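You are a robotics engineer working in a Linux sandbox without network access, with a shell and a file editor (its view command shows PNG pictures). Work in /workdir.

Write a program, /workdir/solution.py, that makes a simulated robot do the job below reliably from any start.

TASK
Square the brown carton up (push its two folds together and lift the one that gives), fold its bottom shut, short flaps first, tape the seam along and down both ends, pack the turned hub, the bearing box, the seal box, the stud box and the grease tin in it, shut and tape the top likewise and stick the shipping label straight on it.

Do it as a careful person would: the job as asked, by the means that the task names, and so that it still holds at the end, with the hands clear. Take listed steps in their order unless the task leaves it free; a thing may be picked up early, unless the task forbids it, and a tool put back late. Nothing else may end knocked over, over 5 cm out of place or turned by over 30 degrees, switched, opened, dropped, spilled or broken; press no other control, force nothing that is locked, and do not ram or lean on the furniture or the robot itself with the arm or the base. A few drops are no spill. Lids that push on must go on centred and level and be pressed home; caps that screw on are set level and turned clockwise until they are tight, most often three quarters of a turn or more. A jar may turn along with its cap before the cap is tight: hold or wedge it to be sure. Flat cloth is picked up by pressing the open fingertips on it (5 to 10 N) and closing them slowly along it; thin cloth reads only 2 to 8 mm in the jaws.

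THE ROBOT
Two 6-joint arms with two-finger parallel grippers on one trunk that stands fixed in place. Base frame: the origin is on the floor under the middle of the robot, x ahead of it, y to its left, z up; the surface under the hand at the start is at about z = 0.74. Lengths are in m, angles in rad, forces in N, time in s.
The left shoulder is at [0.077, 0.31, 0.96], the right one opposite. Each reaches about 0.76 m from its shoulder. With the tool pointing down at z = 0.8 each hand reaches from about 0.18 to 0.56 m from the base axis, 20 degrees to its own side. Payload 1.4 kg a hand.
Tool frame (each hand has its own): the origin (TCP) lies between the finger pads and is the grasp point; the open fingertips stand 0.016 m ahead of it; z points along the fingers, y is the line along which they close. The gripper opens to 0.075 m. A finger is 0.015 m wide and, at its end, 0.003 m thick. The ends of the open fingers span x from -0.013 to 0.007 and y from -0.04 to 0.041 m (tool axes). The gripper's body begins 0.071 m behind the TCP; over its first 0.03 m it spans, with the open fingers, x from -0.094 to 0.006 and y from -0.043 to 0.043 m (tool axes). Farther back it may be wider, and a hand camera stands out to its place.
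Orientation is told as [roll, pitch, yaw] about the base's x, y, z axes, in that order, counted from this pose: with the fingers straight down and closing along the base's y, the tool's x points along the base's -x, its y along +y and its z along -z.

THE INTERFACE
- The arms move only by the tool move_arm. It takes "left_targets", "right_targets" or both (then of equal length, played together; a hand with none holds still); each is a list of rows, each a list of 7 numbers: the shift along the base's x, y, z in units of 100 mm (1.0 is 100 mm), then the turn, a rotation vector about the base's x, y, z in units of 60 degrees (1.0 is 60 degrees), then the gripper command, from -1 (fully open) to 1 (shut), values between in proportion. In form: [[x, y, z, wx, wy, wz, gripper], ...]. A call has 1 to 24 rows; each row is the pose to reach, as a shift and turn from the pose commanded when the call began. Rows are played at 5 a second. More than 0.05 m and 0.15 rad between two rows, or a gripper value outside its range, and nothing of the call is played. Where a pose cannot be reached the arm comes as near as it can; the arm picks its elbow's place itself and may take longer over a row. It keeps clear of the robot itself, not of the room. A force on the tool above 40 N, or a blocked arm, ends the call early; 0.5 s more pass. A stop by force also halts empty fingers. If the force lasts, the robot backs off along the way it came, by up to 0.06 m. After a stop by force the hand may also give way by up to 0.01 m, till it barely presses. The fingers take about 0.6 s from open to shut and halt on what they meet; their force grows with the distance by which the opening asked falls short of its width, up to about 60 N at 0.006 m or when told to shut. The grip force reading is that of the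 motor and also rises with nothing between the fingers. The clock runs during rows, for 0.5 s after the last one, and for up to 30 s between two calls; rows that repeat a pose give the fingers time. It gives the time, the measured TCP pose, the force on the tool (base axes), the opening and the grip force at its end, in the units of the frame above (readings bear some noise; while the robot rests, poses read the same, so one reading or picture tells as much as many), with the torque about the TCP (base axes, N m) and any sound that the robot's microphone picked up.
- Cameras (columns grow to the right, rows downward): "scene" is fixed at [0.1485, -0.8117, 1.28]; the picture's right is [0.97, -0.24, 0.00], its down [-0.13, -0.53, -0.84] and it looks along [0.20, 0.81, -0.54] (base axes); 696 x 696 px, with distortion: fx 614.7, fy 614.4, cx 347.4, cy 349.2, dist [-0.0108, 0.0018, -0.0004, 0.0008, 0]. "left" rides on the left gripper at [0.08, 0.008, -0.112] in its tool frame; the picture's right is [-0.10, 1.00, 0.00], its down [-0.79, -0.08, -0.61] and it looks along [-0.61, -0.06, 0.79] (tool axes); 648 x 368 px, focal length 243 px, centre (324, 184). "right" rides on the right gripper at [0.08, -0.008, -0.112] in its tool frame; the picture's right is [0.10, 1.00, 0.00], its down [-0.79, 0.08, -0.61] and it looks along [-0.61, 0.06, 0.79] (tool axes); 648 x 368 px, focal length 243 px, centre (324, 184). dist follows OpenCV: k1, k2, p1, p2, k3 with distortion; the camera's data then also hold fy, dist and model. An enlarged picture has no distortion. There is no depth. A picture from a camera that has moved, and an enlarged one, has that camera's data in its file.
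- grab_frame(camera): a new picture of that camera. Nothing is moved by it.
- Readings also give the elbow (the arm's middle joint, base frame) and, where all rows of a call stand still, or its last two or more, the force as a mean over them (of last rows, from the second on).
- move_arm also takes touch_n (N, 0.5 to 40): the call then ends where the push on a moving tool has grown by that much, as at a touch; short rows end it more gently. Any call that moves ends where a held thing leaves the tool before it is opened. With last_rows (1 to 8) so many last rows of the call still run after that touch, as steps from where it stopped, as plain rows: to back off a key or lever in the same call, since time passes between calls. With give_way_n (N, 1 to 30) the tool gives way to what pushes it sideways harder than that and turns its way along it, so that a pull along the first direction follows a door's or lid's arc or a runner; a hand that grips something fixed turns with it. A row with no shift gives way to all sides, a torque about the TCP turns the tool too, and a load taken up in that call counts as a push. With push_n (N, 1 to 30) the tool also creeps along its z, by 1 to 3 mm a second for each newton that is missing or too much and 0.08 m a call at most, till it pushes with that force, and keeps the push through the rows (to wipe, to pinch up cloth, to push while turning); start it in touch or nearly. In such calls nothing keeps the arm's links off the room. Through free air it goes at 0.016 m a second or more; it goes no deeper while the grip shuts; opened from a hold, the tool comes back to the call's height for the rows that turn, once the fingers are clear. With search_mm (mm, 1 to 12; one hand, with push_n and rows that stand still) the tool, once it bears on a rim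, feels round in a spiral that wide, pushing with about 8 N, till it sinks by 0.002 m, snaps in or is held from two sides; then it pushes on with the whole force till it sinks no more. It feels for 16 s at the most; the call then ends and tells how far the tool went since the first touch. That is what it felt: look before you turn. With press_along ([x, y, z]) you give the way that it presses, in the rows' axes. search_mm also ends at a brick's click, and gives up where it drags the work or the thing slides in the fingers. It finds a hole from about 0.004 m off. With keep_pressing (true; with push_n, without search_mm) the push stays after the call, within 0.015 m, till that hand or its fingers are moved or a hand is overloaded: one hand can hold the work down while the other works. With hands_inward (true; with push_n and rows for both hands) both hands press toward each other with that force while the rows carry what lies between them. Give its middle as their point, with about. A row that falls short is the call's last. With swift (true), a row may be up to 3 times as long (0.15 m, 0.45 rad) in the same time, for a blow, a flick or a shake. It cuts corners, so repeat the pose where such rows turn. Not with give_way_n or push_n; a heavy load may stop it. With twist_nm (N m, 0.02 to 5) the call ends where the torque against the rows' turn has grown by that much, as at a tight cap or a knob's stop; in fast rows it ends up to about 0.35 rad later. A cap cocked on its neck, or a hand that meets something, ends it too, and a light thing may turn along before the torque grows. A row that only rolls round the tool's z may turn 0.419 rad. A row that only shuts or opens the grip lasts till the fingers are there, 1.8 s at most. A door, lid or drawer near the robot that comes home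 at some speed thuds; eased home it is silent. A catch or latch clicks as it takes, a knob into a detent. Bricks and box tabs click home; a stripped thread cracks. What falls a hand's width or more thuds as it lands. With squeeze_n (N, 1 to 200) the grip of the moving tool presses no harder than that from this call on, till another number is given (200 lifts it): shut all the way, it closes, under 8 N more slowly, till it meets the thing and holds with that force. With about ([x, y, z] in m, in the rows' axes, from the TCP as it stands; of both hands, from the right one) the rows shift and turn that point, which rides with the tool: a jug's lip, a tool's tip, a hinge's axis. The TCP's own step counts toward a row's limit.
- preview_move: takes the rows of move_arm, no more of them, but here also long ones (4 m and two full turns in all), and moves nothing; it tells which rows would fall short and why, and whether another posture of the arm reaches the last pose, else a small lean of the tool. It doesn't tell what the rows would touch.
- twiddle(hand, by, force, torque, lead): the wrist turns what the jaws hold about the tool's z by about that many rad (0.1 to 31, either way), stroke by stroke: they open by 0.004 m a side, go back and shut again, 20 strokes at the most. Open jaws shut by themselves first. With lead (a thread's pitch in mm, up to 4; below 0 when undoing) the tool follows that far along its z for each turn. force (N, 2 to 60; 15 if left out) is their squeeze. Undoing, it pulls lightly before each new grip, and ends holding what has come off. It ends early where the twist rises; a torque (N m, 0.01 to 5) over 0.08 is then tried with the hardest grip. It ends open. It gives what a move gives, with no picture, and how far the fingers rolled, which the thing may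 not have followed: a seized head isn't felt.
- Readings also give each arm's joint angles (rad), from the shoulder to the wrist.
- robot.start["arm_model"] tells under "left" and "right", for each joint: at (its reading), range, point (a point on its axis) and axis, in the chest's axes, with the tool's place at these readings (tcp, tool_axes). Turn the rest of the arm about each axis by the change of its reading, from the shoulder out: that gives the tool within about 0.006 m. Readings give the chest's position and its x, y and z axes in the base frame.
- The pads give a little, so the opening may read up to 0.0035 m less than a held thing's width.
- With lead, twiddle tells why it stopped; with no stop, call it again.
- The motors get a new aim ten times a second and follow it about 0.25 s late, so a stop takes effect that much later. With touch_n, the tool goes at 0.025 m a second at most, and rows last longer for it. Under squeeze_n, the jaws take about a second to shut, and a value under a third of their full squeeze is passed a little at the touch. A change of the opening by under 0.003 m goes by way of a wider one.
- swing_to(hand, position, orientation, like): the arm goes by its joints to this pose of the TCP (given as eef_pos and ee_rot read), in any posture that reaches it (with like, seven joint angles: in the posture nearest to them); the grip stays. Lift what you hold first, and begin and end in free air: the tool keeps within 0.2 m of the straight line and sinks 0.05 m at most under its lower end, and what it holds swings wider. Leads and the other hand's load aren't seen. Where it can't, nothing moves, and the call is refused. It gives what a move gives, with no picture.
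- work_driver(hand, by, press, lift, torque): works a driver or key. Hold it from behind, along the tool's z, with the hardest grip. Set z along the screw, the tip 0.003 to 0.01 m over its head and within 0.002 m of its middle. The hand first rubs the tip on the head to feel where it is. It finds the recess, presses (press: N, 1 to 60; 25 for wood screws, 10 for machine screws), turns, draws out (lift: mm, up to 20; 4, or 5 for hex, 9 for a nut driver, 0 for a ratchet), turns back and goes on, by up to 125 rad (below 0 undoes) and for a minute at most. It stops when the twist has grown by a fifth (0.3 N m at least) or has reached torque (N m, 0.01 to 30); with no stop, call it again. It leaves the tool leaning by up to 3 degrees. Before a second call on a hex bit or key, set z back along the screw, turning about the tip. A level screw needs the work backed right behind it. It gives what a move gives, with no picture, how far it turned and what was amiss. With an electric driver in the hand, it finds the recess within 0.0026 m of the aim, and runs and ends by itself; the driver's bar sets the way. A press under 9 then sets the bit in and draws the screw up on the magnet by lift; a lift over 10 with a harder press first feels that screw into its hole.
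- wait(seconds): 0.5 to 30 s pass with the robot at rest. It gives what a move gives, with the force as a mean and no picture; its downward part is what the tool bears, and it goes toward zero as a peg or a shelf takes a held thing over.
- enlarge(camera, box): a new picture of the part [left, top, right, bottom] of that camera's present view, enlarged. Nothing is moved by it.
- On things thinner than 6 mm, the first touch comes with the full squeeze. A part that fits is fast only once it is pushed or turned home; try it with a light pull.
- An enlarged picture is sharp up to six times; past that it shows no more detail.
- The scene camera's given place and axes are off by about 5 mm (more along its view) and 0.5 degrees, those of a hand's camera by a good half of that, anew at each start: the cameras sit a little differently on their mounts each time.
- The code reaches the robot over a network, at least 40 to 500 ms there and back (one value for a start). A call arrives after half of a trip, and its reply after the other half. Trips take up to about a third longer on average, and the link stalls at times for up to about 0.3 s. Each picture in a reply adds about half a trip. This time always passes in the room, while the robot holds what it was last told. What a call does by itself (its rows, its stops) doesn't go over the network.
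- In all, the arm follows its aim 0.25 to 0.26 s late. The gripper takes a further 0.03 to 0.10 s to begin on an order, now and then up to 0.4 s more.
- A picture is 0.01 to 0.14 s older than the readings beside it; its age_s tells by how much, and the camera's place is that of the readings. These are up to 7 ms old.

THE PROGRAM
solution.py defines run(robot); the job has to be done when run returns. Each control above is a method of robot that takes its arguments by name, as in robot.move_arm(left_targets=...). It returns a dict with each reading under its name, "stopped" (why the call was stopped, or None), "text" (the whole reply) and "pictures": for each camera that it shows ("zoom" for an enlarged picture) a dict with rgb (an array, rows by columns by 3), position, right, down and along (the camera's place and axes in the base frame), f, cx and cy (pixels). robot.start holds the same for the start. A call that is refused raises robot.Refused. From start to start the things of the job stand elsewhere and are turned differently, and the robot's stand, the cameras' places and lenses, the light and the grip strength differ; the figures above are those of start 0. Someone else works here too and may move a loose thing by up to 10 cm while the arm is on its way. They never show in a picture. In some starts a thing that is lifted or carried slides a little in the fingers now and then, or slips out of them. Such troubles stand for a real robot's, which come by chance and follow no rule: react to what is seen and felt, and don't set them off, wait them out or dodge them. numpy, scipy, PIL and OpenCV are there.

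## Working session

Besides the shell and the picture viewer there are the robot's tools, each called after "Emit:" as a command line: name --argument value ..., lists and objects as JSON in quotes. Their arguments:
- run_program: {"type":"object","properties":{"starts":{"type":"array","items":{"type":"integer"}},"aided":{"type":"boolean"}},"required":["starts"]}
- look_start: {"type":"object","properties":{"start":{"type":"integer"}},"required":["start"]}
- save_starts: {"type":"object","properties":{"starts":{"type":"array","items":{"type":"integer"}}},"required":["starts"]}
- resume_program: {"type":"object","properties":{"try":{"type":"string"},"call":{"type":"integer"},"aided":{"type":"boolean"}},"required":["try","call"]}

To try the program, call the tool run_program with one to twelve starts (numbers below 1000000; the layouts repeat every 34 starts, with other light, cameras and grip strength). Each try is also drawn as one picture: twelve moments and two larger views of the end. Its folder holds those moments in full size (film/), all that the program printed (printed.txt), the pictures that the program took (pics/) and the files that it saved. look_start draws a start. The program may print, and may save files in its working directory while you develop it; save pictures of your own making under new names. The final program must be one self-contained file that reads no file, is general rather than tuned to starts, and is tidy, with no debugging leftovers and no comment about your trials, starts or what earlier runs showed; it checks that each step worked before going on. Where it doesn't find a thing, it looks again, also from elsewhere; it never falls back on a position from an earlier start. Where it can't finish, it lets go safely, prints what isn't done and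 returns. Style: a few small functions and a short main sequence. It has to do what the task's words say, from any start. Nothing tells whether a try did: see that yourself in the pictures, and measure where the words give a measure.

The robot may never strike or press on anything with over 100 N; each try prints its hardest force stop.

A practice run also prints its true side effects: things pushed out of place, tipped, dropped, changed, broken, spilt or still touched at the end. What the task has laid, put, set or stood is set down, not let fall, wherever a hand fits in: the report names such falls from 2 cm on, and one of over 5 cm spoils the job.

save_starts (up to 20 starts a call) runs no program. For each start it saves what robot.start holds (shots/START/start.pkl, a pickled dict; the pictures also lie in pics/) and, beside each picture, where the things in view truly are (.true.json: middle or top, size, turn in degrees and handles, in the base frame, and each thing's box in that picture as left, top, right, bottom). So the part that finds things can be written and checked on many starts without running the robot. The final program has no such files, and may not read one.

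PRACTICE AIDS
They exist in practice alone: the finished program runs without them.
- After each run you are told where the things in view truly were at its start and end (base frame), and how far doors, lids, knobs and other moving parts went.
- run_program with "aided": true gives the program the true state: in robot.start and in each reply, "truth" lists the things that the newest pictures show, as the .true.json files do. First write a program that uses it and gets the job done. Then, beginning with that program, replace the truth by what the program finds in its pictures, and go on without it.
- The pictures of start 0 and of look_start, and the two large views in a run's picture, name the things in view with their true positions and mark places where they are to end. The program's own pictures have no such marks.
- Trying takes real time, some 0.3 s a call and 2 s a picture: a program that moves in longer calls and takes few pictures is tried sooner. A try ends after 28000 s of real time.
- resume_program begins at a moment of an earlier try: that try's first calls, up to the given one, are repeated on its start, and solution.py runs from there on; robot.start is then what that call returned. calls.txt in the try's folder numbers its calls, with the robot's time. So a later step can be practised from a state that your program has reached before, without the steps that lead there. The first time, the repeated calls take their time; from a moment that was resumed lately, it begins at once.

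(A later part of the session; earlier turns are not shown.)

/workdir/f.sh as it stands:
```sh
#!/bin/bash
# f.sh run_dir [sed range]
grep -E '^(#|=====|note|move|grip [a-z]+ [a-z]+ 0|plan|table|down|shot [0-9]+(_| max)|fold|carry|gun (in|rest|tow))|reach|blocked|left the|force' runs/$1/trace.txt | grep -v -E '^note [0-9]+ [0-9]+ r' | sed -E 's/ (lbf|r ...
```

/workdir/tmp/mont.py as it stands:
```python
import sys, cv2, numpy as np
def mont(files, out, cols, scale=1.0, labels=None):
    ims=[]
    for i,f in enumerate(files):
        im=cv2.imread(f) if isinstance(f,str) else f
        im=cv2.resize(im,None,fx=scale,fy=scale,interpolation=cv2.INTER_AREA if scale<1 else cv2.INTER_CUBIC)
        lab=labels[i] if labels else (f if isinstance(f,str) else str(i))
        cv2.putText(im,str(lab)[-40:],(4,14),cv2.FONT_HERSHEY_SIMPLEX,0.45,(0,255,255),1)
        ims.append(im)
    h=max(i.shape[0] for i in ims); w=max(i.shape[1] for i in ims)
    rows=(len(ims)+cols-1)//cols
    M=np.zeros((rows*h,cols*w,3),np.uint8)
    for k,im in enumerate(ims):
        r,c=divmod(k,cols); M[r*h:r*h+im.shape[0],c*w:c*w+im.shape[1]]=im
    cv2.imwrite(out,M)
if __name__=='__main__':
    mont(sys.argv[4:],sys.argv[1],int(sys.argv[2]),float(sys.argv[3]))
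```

```bash
cd /workdir; ./f.sh 072_start274 '/===== pack/,$p' | tail -50; echo; ./f.sh 072_start284 '/===== pack/,$p' | tail -45
```

```text
move left stud box 0 0.1
# stud box 0.525,0.337,0 err 3,1,0
grip stud box 0.0416
down [ 1.03  -0.869  0.834]
# stud box 0.439,0.037,42 err 0,1,1
# stud box 0.440,0.036,41 err 1,0,0
grip stud box 0.0414
## 807 0.500,-0.177,-77 w91 [ -1 -48  -2 -35] err 5,-1,0 ltf=-34 lw=88 rtf=-47
down [ 1.406  1.368 -1.052]
shot 815_right 2 tur 5,-27,18 t0 bea 70,5,17 t0 sea -72,7,18 t0 stu 2,35,21 t0
move left grease tin 0 0.1
# grease t 0.433,0.195,-7 err 2,0,0
grip grease tin 0.0485
down [ 0.678 -0.754  1.136]
# grease t 0.441,0.037,-6 err 4,1,-0
# grease t 0.442,0.035,-7 err 5,-1,0
grip grease tin 0.0
note pack the grease tin the grease tin is not in the hand
## 851 0.500,-0.176,-77 w92 [  1 -49 -11 -32] err 4,-2,0 ltf=-34 lw=88
# grease t 0.513,-0.005,-6 err 8,-3,-0
note pack the grease tin the grease tin has been moved
## 860 0.499,-0.176,-77 w92 [  1 -49 -10 -33] err 5,-2,0 ltf=-34 lw=88
move slide left grease tin [0.513 0.075 0.74 ] 50.0 0.07
# grease t 0.516,-0.003,-8 err 11,-1,0
# grease t 0.517,-0.004,-7 err 12,-2,-0
move slide left grease tin [0.517 0.076 0.74 ] 50.0 0.07
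# grease t 0.516,-0.002,-8 err 11,0,0
# grease t 0.517,-0.003,-7 err 12,-1,-0
move slide left grease tin [0.517 0.047 0.74 ] 50.0 0.07
# grease t 0.516,-0.002,-8 err 11,0,0
# grease t 0.517,-0.003,-9 err 11,-1,-0
move slide left grease tin [0.517 0.047 0.74 ] 50.0 0.07
# grease t 0.516,-0.002,-8 err 10,0,0
# grease t 0.517,-0.003,-6 err 11,-1,-0
move slide left grease tin [0.517 0.047 0.74 ] 50.0 0.07
# grease t 0.516,-0.002,-8 err 10,0,-0
# grease t 0.516,-0.003,-9 err 11,-2,-0
move slide left grease tin [0.516 0.047 0.74 ] 50.0 0.07
# grease t 0.515,-0.002,-8 err 10,-1,-0
# grease t 0.516,-0.003,-9 err 11,-2,0
move slide left grease tin [0.516 0.047 0.74 ] 50.0 0.07
# grease t 0.516,-0.002,-8 err 11,-1,0
# grease t 0.516,-0.002,-9 err 11,0,-0
move slide left grease tin [0.516 0.048 0.74 ] 50.0 0.07
# grease t 0.516,-0.002,-8 err 11,0,0
# grease t 0.516,-0.003,-6 err 11,-1,0
move slide left grease tin [0.516 0.047 0.74 ] 50.0 0.07
# grease t 0.516,-0.002,-8 err 11,0,0
# grease t 0.517,-0.002,-6 err 12,0,0
note FAIL pack Stuck('could not pack the grease tin') [('until', 1298)]

## 741 0.415,-0.185,-85 w92 [ -1 -46  -1 -31] err 0,-4,-0 ltf=-29 lw=88 rtf=-44
# grease t 0.346,-0.753,-8 err 8,-768,0
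note pack the grease tin the right hand is held up
## 750 0.413,-0.186,-85 w91 [ -1 -46  -3 -31] err 1,-5,-0 rtf=-44
move slide right grease tin [ 0.346 -0.833  0.74 ] 40.0 -0.0
## 775 0.415,-0.185,-85 w92 [ -1 -46  -1 -31] err 0,-4,-0 ltf=-29 lw=88 rtf=-44
# grease t 0.349,-0.757,-7 err 11,-772,0
note pack the grease tin the right hand is held up
## 784 0.413,-0.186,-85 w91 [ -2 -46  -2 -31] err 1,-5,-0 rtf=-44
move slide right grease tin [ 0.349 -0.837  0.74 ] 40.0 -0.0
## 809 0.415,-0.185,-85 w92 [ -1 -46  -1 -31] err 0,-4,-0 ltf=-29 lw=88 rtf=-44
# grease t 0.328,-0.786,-7 err -10,-801,0
note pack the grease tin the grease tin has been moved
## 814 0.413,-0.186,-85 w91 [ -1 -46  -3 -31] err 0,-6,-0 ltf=-29 lw=88 rtf=-44
move right grease tin 20 0.07
## 839 0.415,-0.185,-85 w92 [ -1 -46  -1 -31] err 0,-4,-0 ltf=-29 lw=88 rtf=-44
# grease t 0.355,-0.770,-8 err 17,-785,-0
note pack the grease tin the grease tin has been moved
## 844 0.413,-0.186,-85 w91 [ -1 -46  -3 -31] err 0,-6,-0 ltf=-29 lw=88 rtf=-44
move slide right grease tin [ 0.315 -0.84   0.74 ] 25.0 0.05
## 869 0.415,-0.185,-85 w92 [ -1 -46  -1 -31] err 0,-4,-0 ltf=-29 lw=88 rtf=-44
# grease t 0.356,-0.770,-8 err 18,-785,-0
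## 902 0.415,-0.185,-85 w92 [  0 -46  -1 -30] err 0,-4,-0 ltf=-29 lw=88 rtf=-44
# grease t 0.342,-0.750,-8 err 4,-765,-0
## 929 0.415,-0.185,-85 w92 [  0 -46  -1 -30] err 0,-4,-0 ltf=-29 lw=88 rtf=-44
# grease t 0.341,-0.749,-8 err 3,-764,-0
grip grease tin 0.022
note pack the grease tin the grease tin is not in the hand
## 943 0.414,-0.186,-85 w92 [ -1 -46  -1 -31] err 1,-5,-0 rtf=-44
## 969 0.415,-0.185,-85 w92 [ -1 -46  -1 -31] err 0,-4,-0 ltf=-29 lw=88 rtf=-44
# grease t 0.343,-0.760,-8 err 5,-775,-0
grip grease tin 0.0216
note pack the grease tin the grease tin is not in the hand
## 982 0.414,-0.186,-85 w91 [ -2 -46  -2 -31] err 1,-5,-0 rtf=-44
move slide right grease tin [ 0.343 -0.84   0.74 ] 40.0 -0.0
## 100 0.415,-0.185,-85 w92 [ -1 -46  -1 -31] err 0,-4,-0 ltf=-29 lw=88 rtf=-44
# grease t 0.347,-0.769,-8 err 9,-784,-0
note pack the grease tin the right hand is held up
## 101 0.413,-0.186,-85 w91 [ -1 -46  -2 -31] err 1,-5,-0 rtf=-44
move slide right grease tin [ 0.347 -0.819  0.74 ] 25.0 0.04
## 104 0.415,-0.185,-85 w92 [ -1 -46  -1 -31] err 0,-4,-0 ltf=-29 lw=88 rtf=-44
# grease t 0.359,-0.789,-9 err 21,-804,0
note pack the grease tin the grease tin has been moved
## 104 0.413,-0.186,-85 w91 [ -1 -46  -3 -30] err 1,-6,-0 ltf=-29 lw=88 rtf=-44
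note FAIL pack Stuck('could not pack the grease tin') [('until', 1298)]
```

```bash
cd /workdir; ./f.sh 072_start284 '/===== pack/,$p' | grep -n -m1 -A14 'grease' ; grep -n -m1 -A26 'move slide left grease' runs/072_start274/trace.txt | cut -c1-120
```

```text
40:move left grease tin 0 0.1
41-# grease t 0.346,0.213,-6 err -1,6,0
42-grip grease tin 0.0487
43-down [ 0.746 -1.063  0.404]
44-# grease t 0.340,0.021,-7 err 0,4,0
45-# grease t 0.341,0.021,-8 err 1,4,-0
46-grip grease tin 0.0484
47-R t874 at 340,20,813 e -1,-1,-5 d 0,0,0 F 0,0,0 w0.2 c6/1 stopped in row 3 (right hand): the held thing left the tool; the commanded pose is now the m
48-note pack the grease tin stopped in row 3 (right hand): the held thing left the tool; the commanded pose is now the measured one
49-## 685 0.414,-0.186,-85 w91 [ -1 -46  -3 -28] err 0,-5,-0 ltf=-29 lw=88
50-## 711 0.415,-0.185,-85 w92 [ -1 -46  -1 -30] err 0,-4,-0 ltf=-29 lw=88 rtf=-44
51-# grease t 0.346,-0.753,-8 err 8,-768,0
52-note pack the grease tin the grease tin has been moved
53-## 716 0.413,-0.186,-85 w91 [ -1 -46  -3 -31] err 0,-6,-0 ltf=-29 lw=88 rtf=-44
54-move slide right grease tin [ 0.346 -0.833  0.74 ] 40.0 -0.0
957:move slide left grease tin [0.513 0.075 0.74 ] 50.0 0.07
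958-R t1384 at 363,-357,1020 e 3,2,0 d 0,0,0 F 2,1,2 w74.8 c9/2 
959-L t1388 at 514,-5,810 e 1,1,4 d 0,0,0 F 0,-1,2 w0.3 c6/1 
960-find [ 0.516 -0.003 -7.95 ] score 0.82 q 0.55
961-# grease t 0.516,-0.003,-8 err 11,-1,0
962-L t1390 at 514,-2,778 e -2,1,0 d 0,0,0 F -1,1,1 w0.3 c3/1 
963-L t1391 at 516,-3,779 e 0,0,1 d 0,0,0 F -1,0,0 w0.3 c3/1 
964-L t1394 at 517,-3,770 e 2,0,4 d 0,0,0 F -1,0,6 w0.3 c53/8 
965-L t1397 at 503,83,744 e -10,8,-22 d 2,4,0 F 1,-2,2 w0.3 c24/4 
966-shot 869 slid bbf=90 fbf=90 lbf=90 ltf=-34 lw=88 rtf=-47
967-L t1401 at 514,75,822 e 1,0,-4 d 0,0,0 F 0,0,-1 w0.3 c5/1 
968-find [ 0.517 -0.004 -7.065] score 0.56 q 0.50
969-# grease t 0.517,-0.004,-7 err 12,-2,-0
970-move slide left grease tin [0.517 0.076 0.74 ] 50.0 0.07
971-L t1405 at 516,-6,807 e -1,-2,1 d 0,0,0 F 0,-1,1 w0.3 c2/1 
972-find [ 0.516 -0.002 -7.996] score 0.81 q 0.57
973-# grease t 0.516,-0.002,-8 err 11,0,0
974-L t1407 at 515,-4,780 e 0,-2,2 d 0,0,0 F -1,1,1 w0.3 c3/1 
975-L t1408 at 516,-2,778 e 0,0,0 d 0,0,0 F 0,-1,0 w0.3 c3/1 
976-L t1410 at 518,-2,770 e 3,0,4 d 0,-1,0 F 0,0,6 w0.3 c56/8 
977-L t1413 at 504,83,744 e -13,8,-22 d 2,3,0 F 0,-2,2 w0.3 c26/4 
978-shot 881 slid bbf=90 fbf=90 lbf=90 ltf=-34 lw=88 rtf=-47
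979-L t1417 at 516,78,820 e -1,2,-6 d 0,0,0 F 1,0,-1 w0.3 c4/1 
980-find [ 0.517 -0.003 -7.23 ] score 0.53 q 0.50
981-# grease t 0.517,-0.003,-7 err 12,-1,-0
982-move slide left grease tin [0.517 0.047 0.74 ] 50.0 0.07
983-L t1421 at 515,-3,807 e -2,0,1 d 0,0,0 F -2,1,1 w0.3 c3/1 
```

```bash
cd /workdir; ls runs/072_start274/pics | sed -n '864,872p'; python3 tmp/mont.py tmp/a.png 2 0.8 runs/072_start274/pics/86[6-9]_* ; sed -n 1,136p dev/look.py
```

```text
def ring(radius, z, count=8):
    return np.array([ORIGIN(radius * c, radius * s, z) for s, c in map(sincos, np.arange(count) * 360 / count)])


def inside(solids):
    """A few points well within each solid, with its colour."""
    few = lambda points: points[::2] if len(points) == 8 else points[1::6]
    return [(0.7 * few(points) + 0.3 * points.mean(axis=0), colour) for points, colour in solids]


def coloured(views, points, colour):
    """How surely these points have a colour, by all views that show them."""
    total = seen = 0.0
    for view in views:
        weight = view.sees(points)
        total, seen = total + weight * sample(view.share(colour), view.project(points)), seen + weight
    return total / (seen + 0.3)


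def search(views, probes, places, headings):
    """The spot, of these places and headings, at which most probes (points and their colour) are right, and its score."""
    scores = [np.mean([np.log(0.05 + coloured(views, places[:, None] + (points - ORIGIN.at) @ turn(Z, way).T, colour).mean(axis=1))
                       for points, colour in probes], axis=0) for way in headings]
    k, j = np.unravel_index(np.argmax(scores), np.shape(scores))
    return Spot(places[j], headings[k]), float(np.exp(scores[k][j]))


def around(spot, reach, step):
    """Places on the table round a spot."""
    shifts = np.arange(-round(reach / step), round(reach / step) + 1) * step
    return spot.at + np.array([(x, y, 0) for x in shifts for y in shifts if np.hypot(x, y) <= reach + step / 2])


def table_places(step):
    return np.array([(x, y, TABLE) for x in np.arange(0.2, 0.78, step) for y in np.arange(-0.84, 0.52, step)])


def clear_of(places, blocks):
    """The places that lie on none of these blocks."""
    for at, R, half in blocks:
        places = places[(np.abs((places - at) @ R)[:, :2] > half[:2] + 0.015).any(axis=1)]
    return places


def find(views, probes, solids, places, headings, turns=(0,), least=0.3):
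    """Where a thing stands: its colours lead to it and its outline has to fit. None if it is not seen."""
    for _ in range(4):
        start, score = search(views, probes, places, headings)
        start, score = search(views, probes, around(start, 0.012, 0.004), start.heading + vec(-7, 0, 7)[:len(headings)])
        found = max((fit(views, lambda x: solids(Spot(x, x[2])), vec(*start.at[:2], start.heading + by),
                         vec(0.02, 0.02, 20), (10, 6, 4, 3, 3)) for by in turns), key=lambda found: found.quality)
        log('find', found.numbers, 'score %.2f q %.2f' % (score, found.quality))  # DEV
        if score > 0.33 and found.quality > least:
            return Spot(found.numbers, found.numbers[2])
        places = clear_of(places, [start.block((0.03, 0.03, 0.03))])
    return None


def find_good(views, name, places):
    height = GOODS[name][2]
    rim = ring(0.015, height) if name in ROUND else np.vstack([ring(0.026, height), ring(0.024, 0.006)])
    probes = [(rim, PAINT[name]), (ring(0.014, height), 'thing')]
    plain = PAINT[name] == 'grey'
    if plain:
        probes = 2 * probes + [(pair, 'table') for pair in ring(0.04, height).reshape(4, 2, 3)]
    turns = [0] if name in ROUND else range(0, 180 if name == 'stud box' else 90, 30)
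    return find(views, probes, lambda spot: good_solids(name, spot), places, [0], turns, 0.42 if plain else 0.3)


def find_gun(views, places, headings):
    probes = inside(lying_gun(ORIGIN))[1::2] + [(ring(0.046, 0.054) + (0.037, 0.0085, 0), 'brown')]
    return find(views, probes, lying_gun, places, headings)


def find_label(views, places, headings):
    paper = np.array([ORIGIN(u, v, LABEL_HEIGHT) for u in (-0.04, 0.0, 0.04) for v in (-0.024, 0.024)])
    beside = np.array([ORIGIN(u, v, 0.07) for u, v in ((0, -0.043), (0, 0.043), (0.04, -0.043), (0.04, 0.043), (0.065, 0))])
    return find(views, [(paper, 'white'), (beside, 'dark')], label_solids, places, headings)


def free_table(views, flat, things):
    """The least and greatest x and y of the table in front of the leaflet."""
    xs, ys = np.arange(0.15, 0.85, 0.004), np.arange(-0.95, 0.65, 0.01)
    places = np.array([[(x, y, TABLE) for y in ys] for x in xs])
    bare = np.all([(np.abs((places - at) @ R)[..., :2] > half[:2] + 0.01).any(axis=2) for at, R, half in things], axis=0)
    blue, near = coloured(views, places, 'table'), bare & (np.abs(ys - flat.at[1] - 0.05) < 0.35)
    rows = (blue * near).sum(axis=1) / near.sum(axis=1)
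    edge = xs[np.argmax(rows[3:] - rows[:-3]) + 2]
    white = ((coloured(views, places, 'white') > 0.5) & near).sum(axis=1)
    sides = ys[blue[(xs > edge) & (xs < edge + 0.3)].mean(axis=0) > 0.3]
    return vec(edge, sides.min()), vec(min(xs[(white > 15) & (xs > edge + 0.25)], default=0.85), sides.max())


def within(places, low, high):
    return places[((places[:, :2] > low) & (places[:, :2] < high)).all(axis=1)]


def find_flat(views):
    """The flat carton, and what its outline tells of the cameras' errors."""
    flat = flat_carton(ORIGIN)._replace(spot=ORIGIN)
    spot, _ = search(views, [(np.vstack([points for points, _ in inside(flat.solids())])[::2], 'brown')],
                     table_places(0.025), range(-135, -44, 15))
    for _ in range(3):
        found = fit(views, lambda x: flat._replace(spot=Spot(x, x[2])).solids(), vec(*spot.at[:2], spot.heading),
                    vec(0.03, 0.03, 15), (36, 26, 18, 12, 8, 5, 3, 3), CAMERA_DOUBT)
        start, spot = spot, Spot(found.numbers, found.numbers[2])
        if spot.off(start) < 0.02:
            break
    return flat._replace(spot=spot), found


def fit_carton(views, carton, loose=True):
    """The carton adjusted to the pictures, and the share of its outline that they show."""
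    if min(carton.flaps[LONGS]) > 40:
        carton, loose = carton.bent(SHORTS, 90), loose * np.array([True, False, True, False])
    made = lambda x: carton._replace(spot=Spot(x, x[2]), wall=max(x[3], 0.5), flaps=np.r_[x[4:], carton.flaps[4:]])
    found = fit(views, lambda x: made(x).solids(), vec(*carton.spot.at[:2], carton.spot.heading, carton.wall, *carton.flaps[:4]),
                vec(0.02, 0.02, 10, 10, *np.where(loose * carton.standing, [20] * 4, 1.5)), (24, 16, 10, 6, 4, 3))
    return made(found.numbers), found.quality


def find_carton(views, guesses, loose):
    """The guess that fits best; if none does, the carton is sought farther afield. None if it is not seen."""
    carton, quality = max((fit_carton(views, guess, loose) for guess in guesses), key=lambda found: found[1])
    log('carton q %.2f' % quality)  # DEV
    if quality < 0.6:
        points = np.vstack([points for points, _ in inside(carton._replace(spot=ORIGIN).solids())])[::2]
        spot = search(views, [(points, 'brown')], around(guesses[0].spot, 0.13, 0.015),
                      guesses[0].spot.heading + np.arange(-30, 31, 10))[0]
        carton, quality = max([(carton, quality)] + [fit_carton(views, guess._replace(spot=spot), loose) for guess in guesses]
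                              + [fit_carton(views, guess) for guess in guesses[0].variants()],
                              key=lambda found: found[1])
        log('carton sought q %.2f' % quality)  # DEV
    return carton if quality > 0.45 else None

Traceback (most recent call last):
  File "/workdir/tmp/mont.py", line 17, in <module>
    mont(sys.argv[4:],sys.argv[1],int(sys.argv[2]),float(sys.argv[3]))
    ~~~~^^^^^^^^^^^^^^^^^^^^^^^^^^^^^^^^^^^^^^^^^^^^^^^^^^^^^^^^^^^^^^
  File "/workdir/tmp/mont.py", line 6, in mont
    im=cv2.resize(im,None,fx=scale,fy=scale,interpolation=cv2.INTER_AREA if scale<1 else cv2.INTER_CUBIC)
cv2.error: OpenCV(4.12.0) /io/opencv/modules/imgproc/src/resize.cpp:4208: error: (-215:Assertion failed) !ssize.empty() in function 'resize'
```

View /workdir/tmp/a.png

```text
read_image /workdir/tmp/a.png failed: ret.returncode=1, ret.stderr=b'convert: the picture is 1392x14616 pixels; each side may be at most 4096\n'
```

```bash
cd /workdir; ls runs/072_start274/pics | wc -l; ls runs/072_start274/pics | tail -5;  ls runs/072_start274/pics/86*; du -sh runs; df -h . | tail -1
```

```text
624
960_zoom.png
962_zoom.json
962_zoom.png
963_left.json
963_left.png
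runs/072_start274/pics/860_right.json
runs/072_start274/pics/860_right.png
runs/072_start274/pics/863_zoom.json
runs/072_start274/pics/863_zoom.png
runs/072_start274/pics/864_left.json
runs/072_start274/pics/864_left.png
runs/072_start274/pics/869_zoom.json
runs/072_start274/pics/869_zoom.png
8.4G	runs
/dev/vda        252G   12G   70G  15% /
```

```bash
cd /workdir; python3 tmp/mont.py tmp/a.png 2 0.8 runs/072_start274/pics/86[349]_*.png runs/072_start274/pics/87[12]_*.png
```

```text
(no output)
```

View /workdir/tmp/a.png

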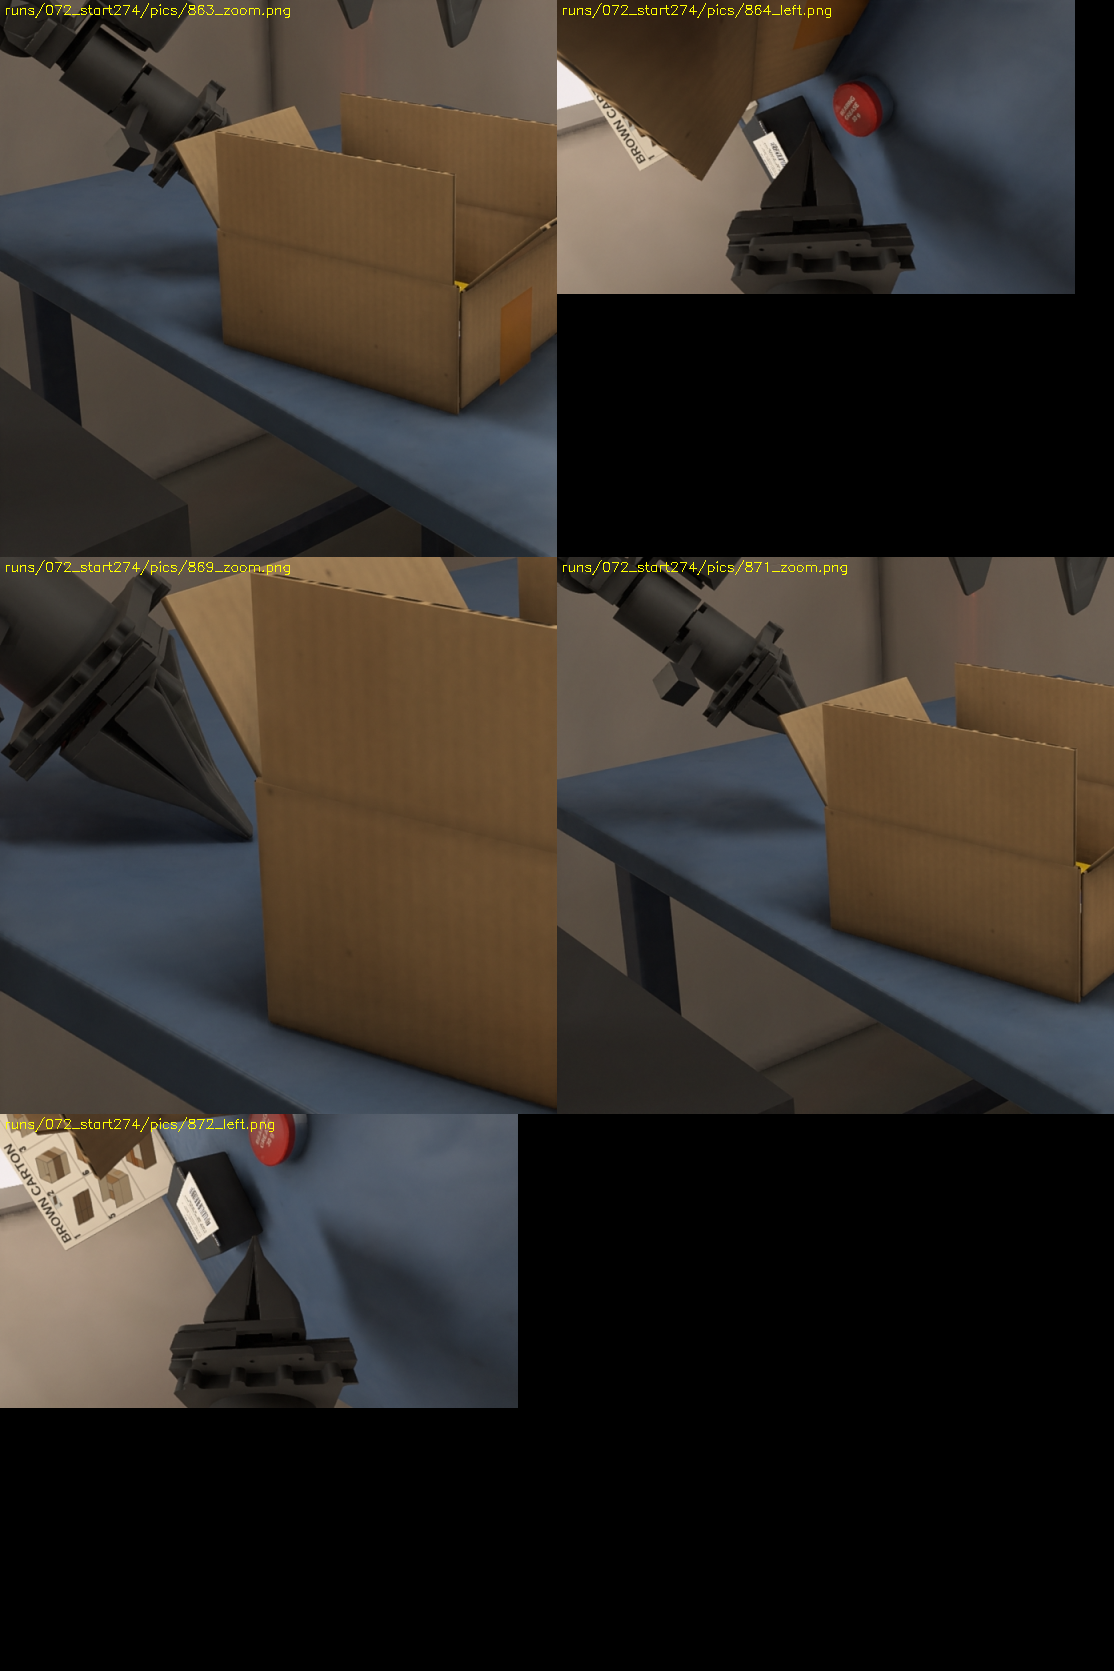

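```bash
cd /workdir; ./f.sh 072_start276 | tail -42 | cut -c1-170; echo; ./f.sh 072_start293 '/===== square/,$p' | head -40
```

```text
# grease t 0.552,0.071,-7 err 2,0,0
# turned h 0.464,0.016,-5 err 2,-1,-0
===== room t=46.00 cpu 12 04:55:34
gun rest [ 0.37 -0.72  0.74] 20.0 0.12
gun tow -0.07 0.1 [ 0.37 -0.72  0.74] 20.0
# red tape 0.477,-0.670,12 err 3,-6,0
# red tape 0.370,-0.716,20 err 1,-5,0
plan 0.45,-0.31,-120 e0.07 | 0.37,-0.21,-85 e0.06 | 0.40,-0.22,-50 e0.06 |
move left bearing box 20 0.1
# bearing  0.427,-0.064,42 err 1,-1,-0
grip bearing box 0.0516
down [ 0.508 -0.2   -2.677]
# bearing  0.355,0.203,1 err -1,3,-0
move left turned hub 20 0.1
# turned h 0.466,0.018,-5 err 4,1,0
grip turned hub 0.0375
down [ 0.945 -0.081 -1.988]
## 119 0.483,-0.346,-85 w2 [2 1 1 0] err 4,3,1 
# turned h 0.436,0.197,-9 err -1,-1,0
move slide right stud box [ 0.636 -0.386  0.74 ] 25.0 0.0
# stud box 0.625,-0.265,92 err 6,0,-1
# stud box 0.645,-0.383,93 err 10,-2,1
move slide right stud box [ 0.656 -0.503  0.74 ] 40.0 0.0
# stud box 0.637,-0.384,89 err 2,-3,-3
# stud box 0.668,-0.499,94 err 5,-4,1
move slide right stud box [ 0.676 -0.589  0.74 ] 50.0 0.07
# stud box 0.668,-0.498,94 err 5,-3,1
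# stud box 0.667,-0.501,99 err 3,-4,6
move slide right stud box [ 0.675 -0.591  0.74 ] 50.0 0.07
# stud box 0.668,-0.500,94 err 4,-3,1
R t239 at 655,-555,746 e -20,35,-22 d 0,3,-2 F 1,0,0 w0.2 c46/7 stopped in row 9 (right hand): the force on the tool passed its limit at 40 N (the rea
note move the stud box aside stopped in row 9 (right hand): the force on the tool passed its limit at 40 N (the readings are from after the stop); the
## 176 0.481,-0.346,-85 w2 [0 0 3 0] err 4,1,1 
move slide right stud box [ 0.674 -0.56   0.74 ] 50.0 0.07
# stud box 0.670,-0.501,95 err 4,-4,1
R t260 at 658,-554,747 e -16,6,-21 d -1,3,-2 F -1,0,1 w0.2 c36/8 stopped in row 8 (right hand): the force on the tool passed its limit at 40 N (the re
note move the stud box aside stopped in row 8 (right hand): the force on the tool passed its limit at 40 N (the readings are from after the stop); the
## 192 0.482,-0.345,-85 w2 [0 0 4 0] err 3,2,1 
move slide right stud box [ 0.675 -0.56   0.74 ] 50.0 0.07
# stud box 0.670,-0.500,95 err 4,-2,1
# stud box 0.671,-0.502,94 err 5,-4,0
note FAIL room Stuck('could not move the stud box aside') [('stow', 2178), ('until', 1298)]

===== square t=258.10 cpu 60 05:00:08
## 154 0.426,-0.272,-76 w2 [ 1  1  1 -1] err -3,1,-0 
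L t276 at 419,-166,752 e 1,10,-1 d 0,-1,1 F -3,4,6 w0.0 c30/7  right hand out of reach, approached as far as the arm can:row 11 (row 11: the arm would
R t276 at 365,-383,755 e 20,-1,2 d -1,-1,-1 F 2,2,5 w0.0 c66/7  right hand out of reach, approached as far as the arm can:row 11 (row 11: the arm woul
note square the carton up right hand out of reach, approached as far as the arm can
## 167 0.392,-0.334,-112 w3 [ 1  0  1 -2] err -1,-2,-0 
## 173 0.392,-0.334,-112 w3 [ 0 -1  1 -2] err -1,-1,-0 
L t303 at 413,-170,751 e -5,7,-2 d 1,1,0 F -4,7,9 w0.0 c45/8  right hand out of reach, approached as far as the arm can:row 5 (row 5: the arm would me
R t303 at 367,-386,754 e 22,-4,1 d 0,-1,0 F 1,1,7 w0.0 c71/8  right hand out of reach, approached as far as the arm can:row 5 (row 5: the arm would me
note square the carton up right hand out of reach, approached as far as the arm can
## 186 0.391,-0.334,-112 w3 [ 0 -1  1 -2] err -2,-1,1 
## 191 0.391,-0.334,-112 w3 [ 0 -1  1 -2] err -2,-1,1 
L t328 at 413,-171,752 e -5,5,-1 d 1,0,0 F -1,3,7 w0.0 c43/8  right hand out of reach, approached as far as the arm can:row 5 (row 5: the arm would me
R t328 at 364,-386,755 e 19,-3,2 d 0,0,0 F 3,-1,6 w0.0 c68/7  right hand out of reach, approached as far as the arm can:row 5 (row 5: the arm would me
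note square the carton up right hand out of reach, approached as far as the arm can
## 205 0.388,-0.334,-113 w3 [ 0 -1  1 -2] err -2,-2,-0 
## 211 0.388,-0.334,-113 w3 [ 0 -1  1 -2] err -1,-2,-0 
L t351 at 413,-168,752 e -5,8,-1 d 1,1,0 F -4,5,8 w0.0 c41/7  right hand out of reach, approached as far as the arm can:row 4 (row 4: the arm would me
R t351 at 365,-385,755 e 20,-2,2 d 0,0,0 F 1,0,11 w0.0 c70/7  right hand out of reach, approached as far as the arm can:row 4 (row 4: the arm would me
note square the carton up right hand out of reach, approached as far as the arm can
## 222 0.388,-0.334,-113 w3 [ 0 -1  1 -2] err -1,-1,0 
## 228 0.388,-0.334,-113 w3 [ 0 -1  1 -2] err -1,-1,0 
L t374 at 414,-170,752 e -4,6,-1 d 0,0,0 F -2,2,7 w0.0 c42/8  right hand out of reach, approached as far as the arm can:row 4 (row 4: the arm would me
R t374 at 365,-386,755 e 20,-4,2 d -1,-1,0 F 2,-1,7 w0.0 c69/7  right hand out of reach, approached as far as the arm can:row 4 (row 4: the arm would 
note square the carton up right hand out of reach, approached as far as the arm can
## 240 0.389,-0.334,-112 w3 [ 0 -1  1 -2] err -2,-1,1 
## 245 0.388,-0.334,-112 w3 [ 0 -1  1 -2] err -2,-1,1 
L t397 at 412,-169,752 e -6,7,-1 d 1,0,0 F -2,3,6 w0.0 c41/8  right hand out of reach, approached as far as the arm can:row 4 (row 4: the arm would me
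R t397 at 367,-386,755 e 22,-3,2 d -1,-1,0 F 3,0,8 w0.0 c72/8  right hand out of reach, approached as far as the arm can:row 4 (row 4: the arm would m
note square the carton up right hand out of reach, approached as far as the arm can
## 257 0.390,-0.333,-111 w3 [ 0 -1  1 -2] err -2,-1,1 
## 262 0.390,-0.333,-112 w3 [ 0 -1  1 -2] err -2,-1,0 
L t423 at 411,-169,752 e -7,8,-1 d 1,1,0 F -1,2,8 w0.0 c41/7  right hand out of reach, approached as far as the arm can:row 5 (row 5: the arm would me
R t423 at 366,-385,755 e 21,-3,2 d 0,-1,0 F 3,0,7 w0.0 c71/8  right hand out of reach, approached as far as the arm can:row 5 (row 5: the arm would me
note square the carton up right hand out of reach, approached as far as the arm can
## 276 0.390,-0.333,-111 w3 [ 0 -1  1 -2] err -2,-1,0 
## 281 0.390,-0.333,-111 w3 [ 0 -1  1 -2] err -2,-1,0 
L t449 at 412,-170,752 e -6,7,-1 d 1,1,0 F -1,1,7 w0.0 c41/7  right hand out of reach, approached as far as the arm can:row 5 (row 5: the arm would me
R t449 at 365,-386,755 e 20,-4,2 d 0,-1,-1 F 3,0,6 w0.0 c68/7  right hand out of reach, approached as far as the arm can:row 5 (row 5: the arm would m
note square the carton up right hand out of reach, approached as far as the arm can
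```

```bash
cd /workdir; ./f.sh 072_start294 '/^plan/p;/===== square/,$p' | head -40; echo;  ./f.sh 072_start288 '/^table/p;/^# red/p;/===== home/,$p' | tail -22
```

```text
plan 0.49,-0.31,-120 e-0.09 | 0.45,-0.19,-75 e0.05 | 0.46,-0.18,-42 e0.06 |
===== square t=166.10 cpu 31 04:57:08
## 145 0.466,-0.377,-101 w2 [ 2  1  2 -1] err 3,1,-0 
## 156 0.453,-0.377,-120 w3 [ 1  0  1 -1] err 3,2,-1 
## 162 0.452,-0.377,-119 w3 [ 2  0  1 -1] err 4,0,-0 
## 175 0.466,-0.387,-122 w2 [ 3  0  0 -1]  
## 185 0.467,-0.386,-122 w10 [ 1  1  0 -2] err 2,3,-1 lw=11
## 190 0.467,-0.386,-122 w10 [ 0  1  0 -2] err 2,3,-1 lw=11
L t232 at 402,-283,758 e 10,-9,8 d -3,-2,0 F 0,-1,0 w0.2 c107/19 stopped in row 22 (left hand): the arm was blocked (hand on something outside); the c
note square the carton up stopped in row 22 (left hand): the arm was blocked (hand on something outside); the commanded pose is now the measured one
## 204 0.475,-0.393,-125 w9 [ 0  0  0 -2] err 1,3,-1 lw=9
## 209 0.475,-0.393,-125 w9 [-1  0  0 -2] err 0,3,-1 lw=9
## 221 0.481,-0.389,-127 w9 [-1  1  0 -2] err 0,4,-1 lw=9
shot 224 max 
## 231 0.524,-0.326,-126 w90 [-1 -1 -3 -1] err 1,3,-0 lw=90
===== stand t=281.20 cpu 38 05:00:32
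carry [(-40.51420432243616, 70, 45), (64.48579567756384, 60, -45)] -0.15
## 239 0.525,-0.324,-126 w90 [ 0 -2 -4 -1] err -1,3,0 lw=90
## 271 0.499,-0.251,-115 w91 [-3 -2 -3 -1] err -1,4,-1 
carry [(-64.79953662255897, 70, 0), (70.20046337744103, 60, -45)] 0.12
## 276 0.498,-0.251,-115 w90 [-2 -2 -4 -1] err -2,3,-1 lw=91
## 287 0.481,-0.227,-97 w102 [ 3 -2 -3  0] err 0,2,-1 btf=-2 lw=105
carry [(0, 65, 75), (78.99947590139087, 50, -45)] 0.15
## 292 0.477,-0.244,-99 w93 [ 1 -5 -3  1] err 1,4,-1 ltf=9 lw=91
note FAIL stand Stuck('the carton is not to be seen') [('roll_over', 1502), ('until', 1293), ('step', 1500), ('carry', 1482), ('see_carton', 1059), ('

# red tape 0.494,-0.599,22 err -3,-2,1
table [ 0.218 -0.92 ] [0.678 0.4  ]
# red tape 0.492,-0.600,22 err -5,-3,1
# red tape 0.326,-0.718,20 err -5,-4,-0
# red tape 0.323,-0.718,21 err -8,-4,1
# red tape 0.315,-0.719,21 err -8,-4,0
# red tape 0.315,-0.720,21 err -8,-5,0
# red tape 0.322,-0.723,22 err -8,-3,0
# red tape 0.322,-0.724,22 err -8,-4,-0
# red tape 0.319,-0.719,21 err -9,-4,1
# red tape 0.319,-0.719,21 err -9,-4,1
===== home t=1323.50 cpu 66 05:23:38
gun tow -0.07 0.1 [ 0.492 -0.6    0.74 ] 21.50441238807922
## 947 0.416,-0.197,-51 w92 [90 90 89 90] err 3,-3,0 btf=90 ftf=90 ltf=90 lw=88 rtf=90
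# red tape 0.669,-0.489,154 err -2,-3,-0
# red tape 0.669,-0.489,154 err -2,-3,-0
note move the tape gun the tape gun has been moved
## 952 0.415,-0.198,-51 w92 [91 90 87 90] err 3,-4,-0 btf=90 ftf=90 ltf=90 lw=88 rtf=90
gun tow -0.08 -1.2586796573915495 [ 0.492 -0.6    0.74 ] 21.50441238807922
note FAIL home Stuck('the tape gun is out of reach') [('move_gun', 1809), ('until', 1293), ('<lambda>', 1809), ('tow_gun', 1784)]
```

```bash
cd /workdir; t=runs/072_start288/trace.txt; n=$(grep -n '^# red tape 0.319' $t | tail -1 | cut -d: -f1); sed -n "$((n-8)),\$p" $t | grep -v '^L' | cut -c1-110 | head -40; ls runs/072_start288/pics/*.png | sed 's/.*\///' | sort -n | tail -64 | tr '\n' ' '
```

```text
R t1190 at 273,-757,779 e 3,-2,11 d -1,-1,0 F 0,0,-2 w21.9 c11/5 
R t1191 at 272,-759,773 e 2,-3,5 d -1,-1,0 F 0,-4,0 w21.9 c6/3 
R t1193 at 272,-755,770 e 1,0,2 d 0,0,0 F 0,1,2 w75.0 c6/3 
R t1194 at 272,-754,845 e 1,2,-3 d 1,0,0 F 0,0,0 w75.0 c8/4 
find [ 0.319 -0.719 20.884] score 0.48 q 0.72
# red tape 0.319,-0.719,21 err -9,-4,1
R t1196 at 273,-756,850 e 1,-1,2 d 0,0,0 F 0,2,0 w75.0 c5/3 
find [ 0.319 -0.719 21.001] score 0.45 q 0.69
# red tape 0.319,-0.719,21 err -9,-4,1
R t1197 at 272,-756,802 e -1,0,4 d 0,0,0 F 1,-4,0 w75.0 c5/3 
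R t1198 at 272,-754,798 e 0,1,0 d 0,0,0 F -1,1,0 w75.0 c5/3 
R t1199 at 273,-756,769 e 0,-1,1 d 0,0,0 F 0,1,0 w75.0 c5/3 
R t1201 at 272,-757,768 e 0,-1,0 d 0,0,0 F -1,0,1 w21.6 c4/3 
R t1203 at 478,-712,840 e 1,1,-5 d 1,0,0 F -1,5,-5 w21.6 c26/6 
gun in hand 0.428 T0.6
R t1208 at 452,-351,946 e 4,-7,45 d 22,17,-26 F -1,1,0 w0.0 c110/44 stopped in row 20 (right hand): the held t
R t1210 at 452,-351,946 e 0,0,0 d 0,0,0 F 0,-1,1 w0.0 c4/4 
note tape the seam stopped in row 20 (right hand): the held thing left the tool; the commanded pose is now the
R t1211 at 511,-535,1019 e 0,0,0 d 0,0,0 F 0,0,1 w0.0 c4/4 
carton q 0.87
## 852 0.398,-0.205,-52 w92 [83 90 91 90] err 3,-5,-1 btf=90 ftf=90 rbf=90 rtf=90
R t1218 at 453,-378,944 e 0,1,-2 d 0,0,0 F -2,0,0 w0.0 c5/4 
carton q 0.80
## 857 0.399,-0.205,-52 w92 [83 90 91 90] err 3,-5,-1 btf=90 ftf=90 lbf=90 ltf=90 lw=88 rtf=90
shot 860_right
note tape [22 22 22 22 22 22 22 22 22 22]
note tape [17 18 17]
note tape [17  5  4]
## 860 0.399,-0.205,-52 w92 [90 90 90 90] err 3,-5,-1 btf=90 ftf=90 lbf=90 ltf=90 lw=88 rtf=90
===== label t=1224.70 cpu 63 05:21:44
R t1227 at 360,-359,1020 e 0,0,0 d 0,0,0 F 1,0,1 w75.0 c4/3 
find [ 0.519  0.158 -9.8  ] score 0.64 q 0.52
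# shipping 0.519,0.158,-100 err 2,6,2
note pinch (0, 68, -90) 0.07
R t1248 at 473,-237,947 e 0,-2,1 d 0,0,0 F -1,0,0 w0.0 c7/3 
carton q 0.85
## 877 0.399,-0.204,-51 w91 [90 90 90 90] err 1,-4,0 btf=90 fbf=90 ftf=90 lbf=90 ltf=90 lw=88 rtf=90
note held label q0.75 [-1. -5.  0.] -1.3
# shipping 0.425,-0.181,-142 err 5,-5,-0
R t1263 at 446,-199,856 e 1,-1,-1 d 0,0,0 F 0,1,1 w0.0 c7/4 
753_right.png 758_zoom.png 759_right.png 765_right.png 771_zoom.png 772_left.png 773_right.png 780_zoom.png 781_left.png 782_right.png 784_right.png 796_zoom.png 809_zoom.png 820_zoom.png 821_left.png 822_right.png 824_right.png 833_zoom.png 834_right.png 836_zoom.png 837_right.png 843_right.png 849_zoom.png 850_left.png 852_right.png 855_zoom.png 856_left.png 857_right.png 858_zoom.png 859_left.png 860_right.png 864_zoom.png 865_left.png 875_zoom.png 876_left.png 877_right.png 880_zoom.png 881_right.png 897_zoom.png 898_left.png 899_right.png 900_zoom.png 901_right.png 917_zoom.png 918_left.png 919_right.png 920_zoom.png 921_right.png 924_zoom.png 925_right.png 928_left.png 929_right.png 932_left.png 933_right.png 937_left.png 938_right.png 941_left.png 942_right.png 945_left.png 946_right.png 947_scene.png 950_zoom.png 951_left.png 952_right.png 
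```

```bash
cd /workdir; ./f.sh 072_start288 '/===== tape2/,/===== label/p'; sed -n '153,162p' dev/look.py; grep -h 'note tape \[' runs/072_*/trace.txt | paste - - - | sed 's/note tape//g' | cut -c1-100; python3 tmp/mont.py tmp/a.png 3 0.75 runs/072_start288/pics/{809,820,821,858,859,860}_*.png
```

```text
===== tape2 t=1064.40 cpu 56 05:17:59
# red tape 0.322,-0.724,22 err -8,-4,-0
gun in hand 0.422 T0.6
## 773 0.398,-0.204,-51 w92 [52 89 53 90] err 1,-3,-0 btf=52 ftf=53 ltf=88 lw=88 rtf=88
## 782 0.398,-0.205,-51 w92 [91 90 92 90] err 3,-5,-0 btf=90 ftf=90 ltf=90 lw=88
gun in hand 0.437 T2.3
R t1162 at 346,-177,838 e 27,-60,41 d -19,-7,-9 F -2,-4,8 w21.9 c20/3  right hand out of reach, approached as far as the arm can:row 1 (row 1: the arm
note tape the seam right hand out of reach, approached as far as the arm can
## 822 0.399,-0.204,-51 w92 [87 90 88 90] err 2,-4,-0 btf=90 ftf=90 ltf=90 lw=88 rtf=90
gun in hand 0.433 T1.9
# red tape 0.319,-0.719,21 err -9,-4,1
# red tape 0.319,-0.719,21 err -9,-4,1
gun in hand 0.428 T0.6
R t1208 at 452,-351,946 e 4,-7,45 d 22,17,-26 F -1,1,0 w0.0 c110/44 stopped in row 20 (right hand): the held thing left the tool; the commanded pose i
note tape the seam stopped in row 20 (right hand): the held thing left the tool; the commanded pose is now the measured one
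## 852 0.398,-0.205,-52 w92 [83 90 91 90] err 3,-5,-1 btf=90 ftf=90 rtf=90
## 857 0.399,-0.205,-52 w92 [83 90 91 90] err 3,-5,-1 btf=90 ftf=90 ltf=90 lw=88 rtf=90
shot 860_right
note tape [22 22 22 22 22 22 22 22 22 22]
note tape [17 18 17]
note tape [17  5  4]
## 860 0.399,-0.205,-52 w92 [90 90 90 90] err 3,-5,-1 btf=90 ftf=90 ltf=90 lw=88 rtf=90
===== label t=1224.70 cpu 63 05:21:44
def taped_share(views, points, normal, across):
    """The share of these points of the carton at which a strip is redder than the card to both sides of it."""
    best = np.zeros(len(points))
    for view in views:
        band = lambda offsets: points[:, None] + np.outer(offsets, across)
        red = lambda offsets: sample(view.tint[..., 0], view.project(band(offsets))).mean(axis=1)
        seen = view.sees(band((-0.04, 0, 0.04))).min(axis=1) * (unit(view.at - points[0]) @ normal > 0.15)
        best = np.maximum(best, seen * np.min([red(side * vec(0.005, 0.01)) - red(side * vec(0.04, 0.05)) for side in (1, -1)], axis=0))
    log('note tape', (100 * best).round().astype(int))  # DEV
    return np.mean(best > 0.03)
 [22 23 23 23 23 23 23 23 23 23]	 [18 18 17]	 [22 21 20]
 [22 23 23 23 23 23 23 23 23 20]	 [16 16 16]	 [19 16 15]
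 [22 22 22 23 22 23 23 22 23 23]	 [18 18 18]	 [24 24 24]
 [22 22 21 21 21 22 22 22 22 22]	 [12 13 14]	 [24 22 23]
 [22 22 22 22 22 22 22 22 22 22]	 [16 17 16]	 [22 19 17]
 [22 22 23 23 22 22 22 22 23 23]	 [16 17 17]	 [23 24 22]
 [23 22 22 22 22 22 22 22 22 23]	 [17 17 17]	 [20 17 18]
 [22 22 22 22 22 22 22 22 22 22]	 [17 18 17]	 [17  5  4]
 [22 23 23 23 22 22 22 23 23 22]	 [12 15 14]	 [25 24 24]
 [22 22 23 23 23 23 23 23 23 23]	 [16 16 16]	 [22 22 22]
 [23 23 22 23 22 23 23 23 24 23]	 [15 14 15]	 [25 24 23]
 [22 22 23 22 22 23 22 22 22 23]	 [17 17 17]	 [23 22 20]
 [22 22 22 22 22 22 22 23 22 23]	 [18 18 19]	 [24 23 23]
 [21 21 23 22 22 23 22 22 22 22]	 [20 20 20]	 [23 23 21]
 [23 23 23 22 23 23 23 22 23 23]	 [13 15 15]	 [24 22 22]
 [22 23 23 23 23 22 23 22 23 22]	 [18 17 17]	 [21 19 17]
```

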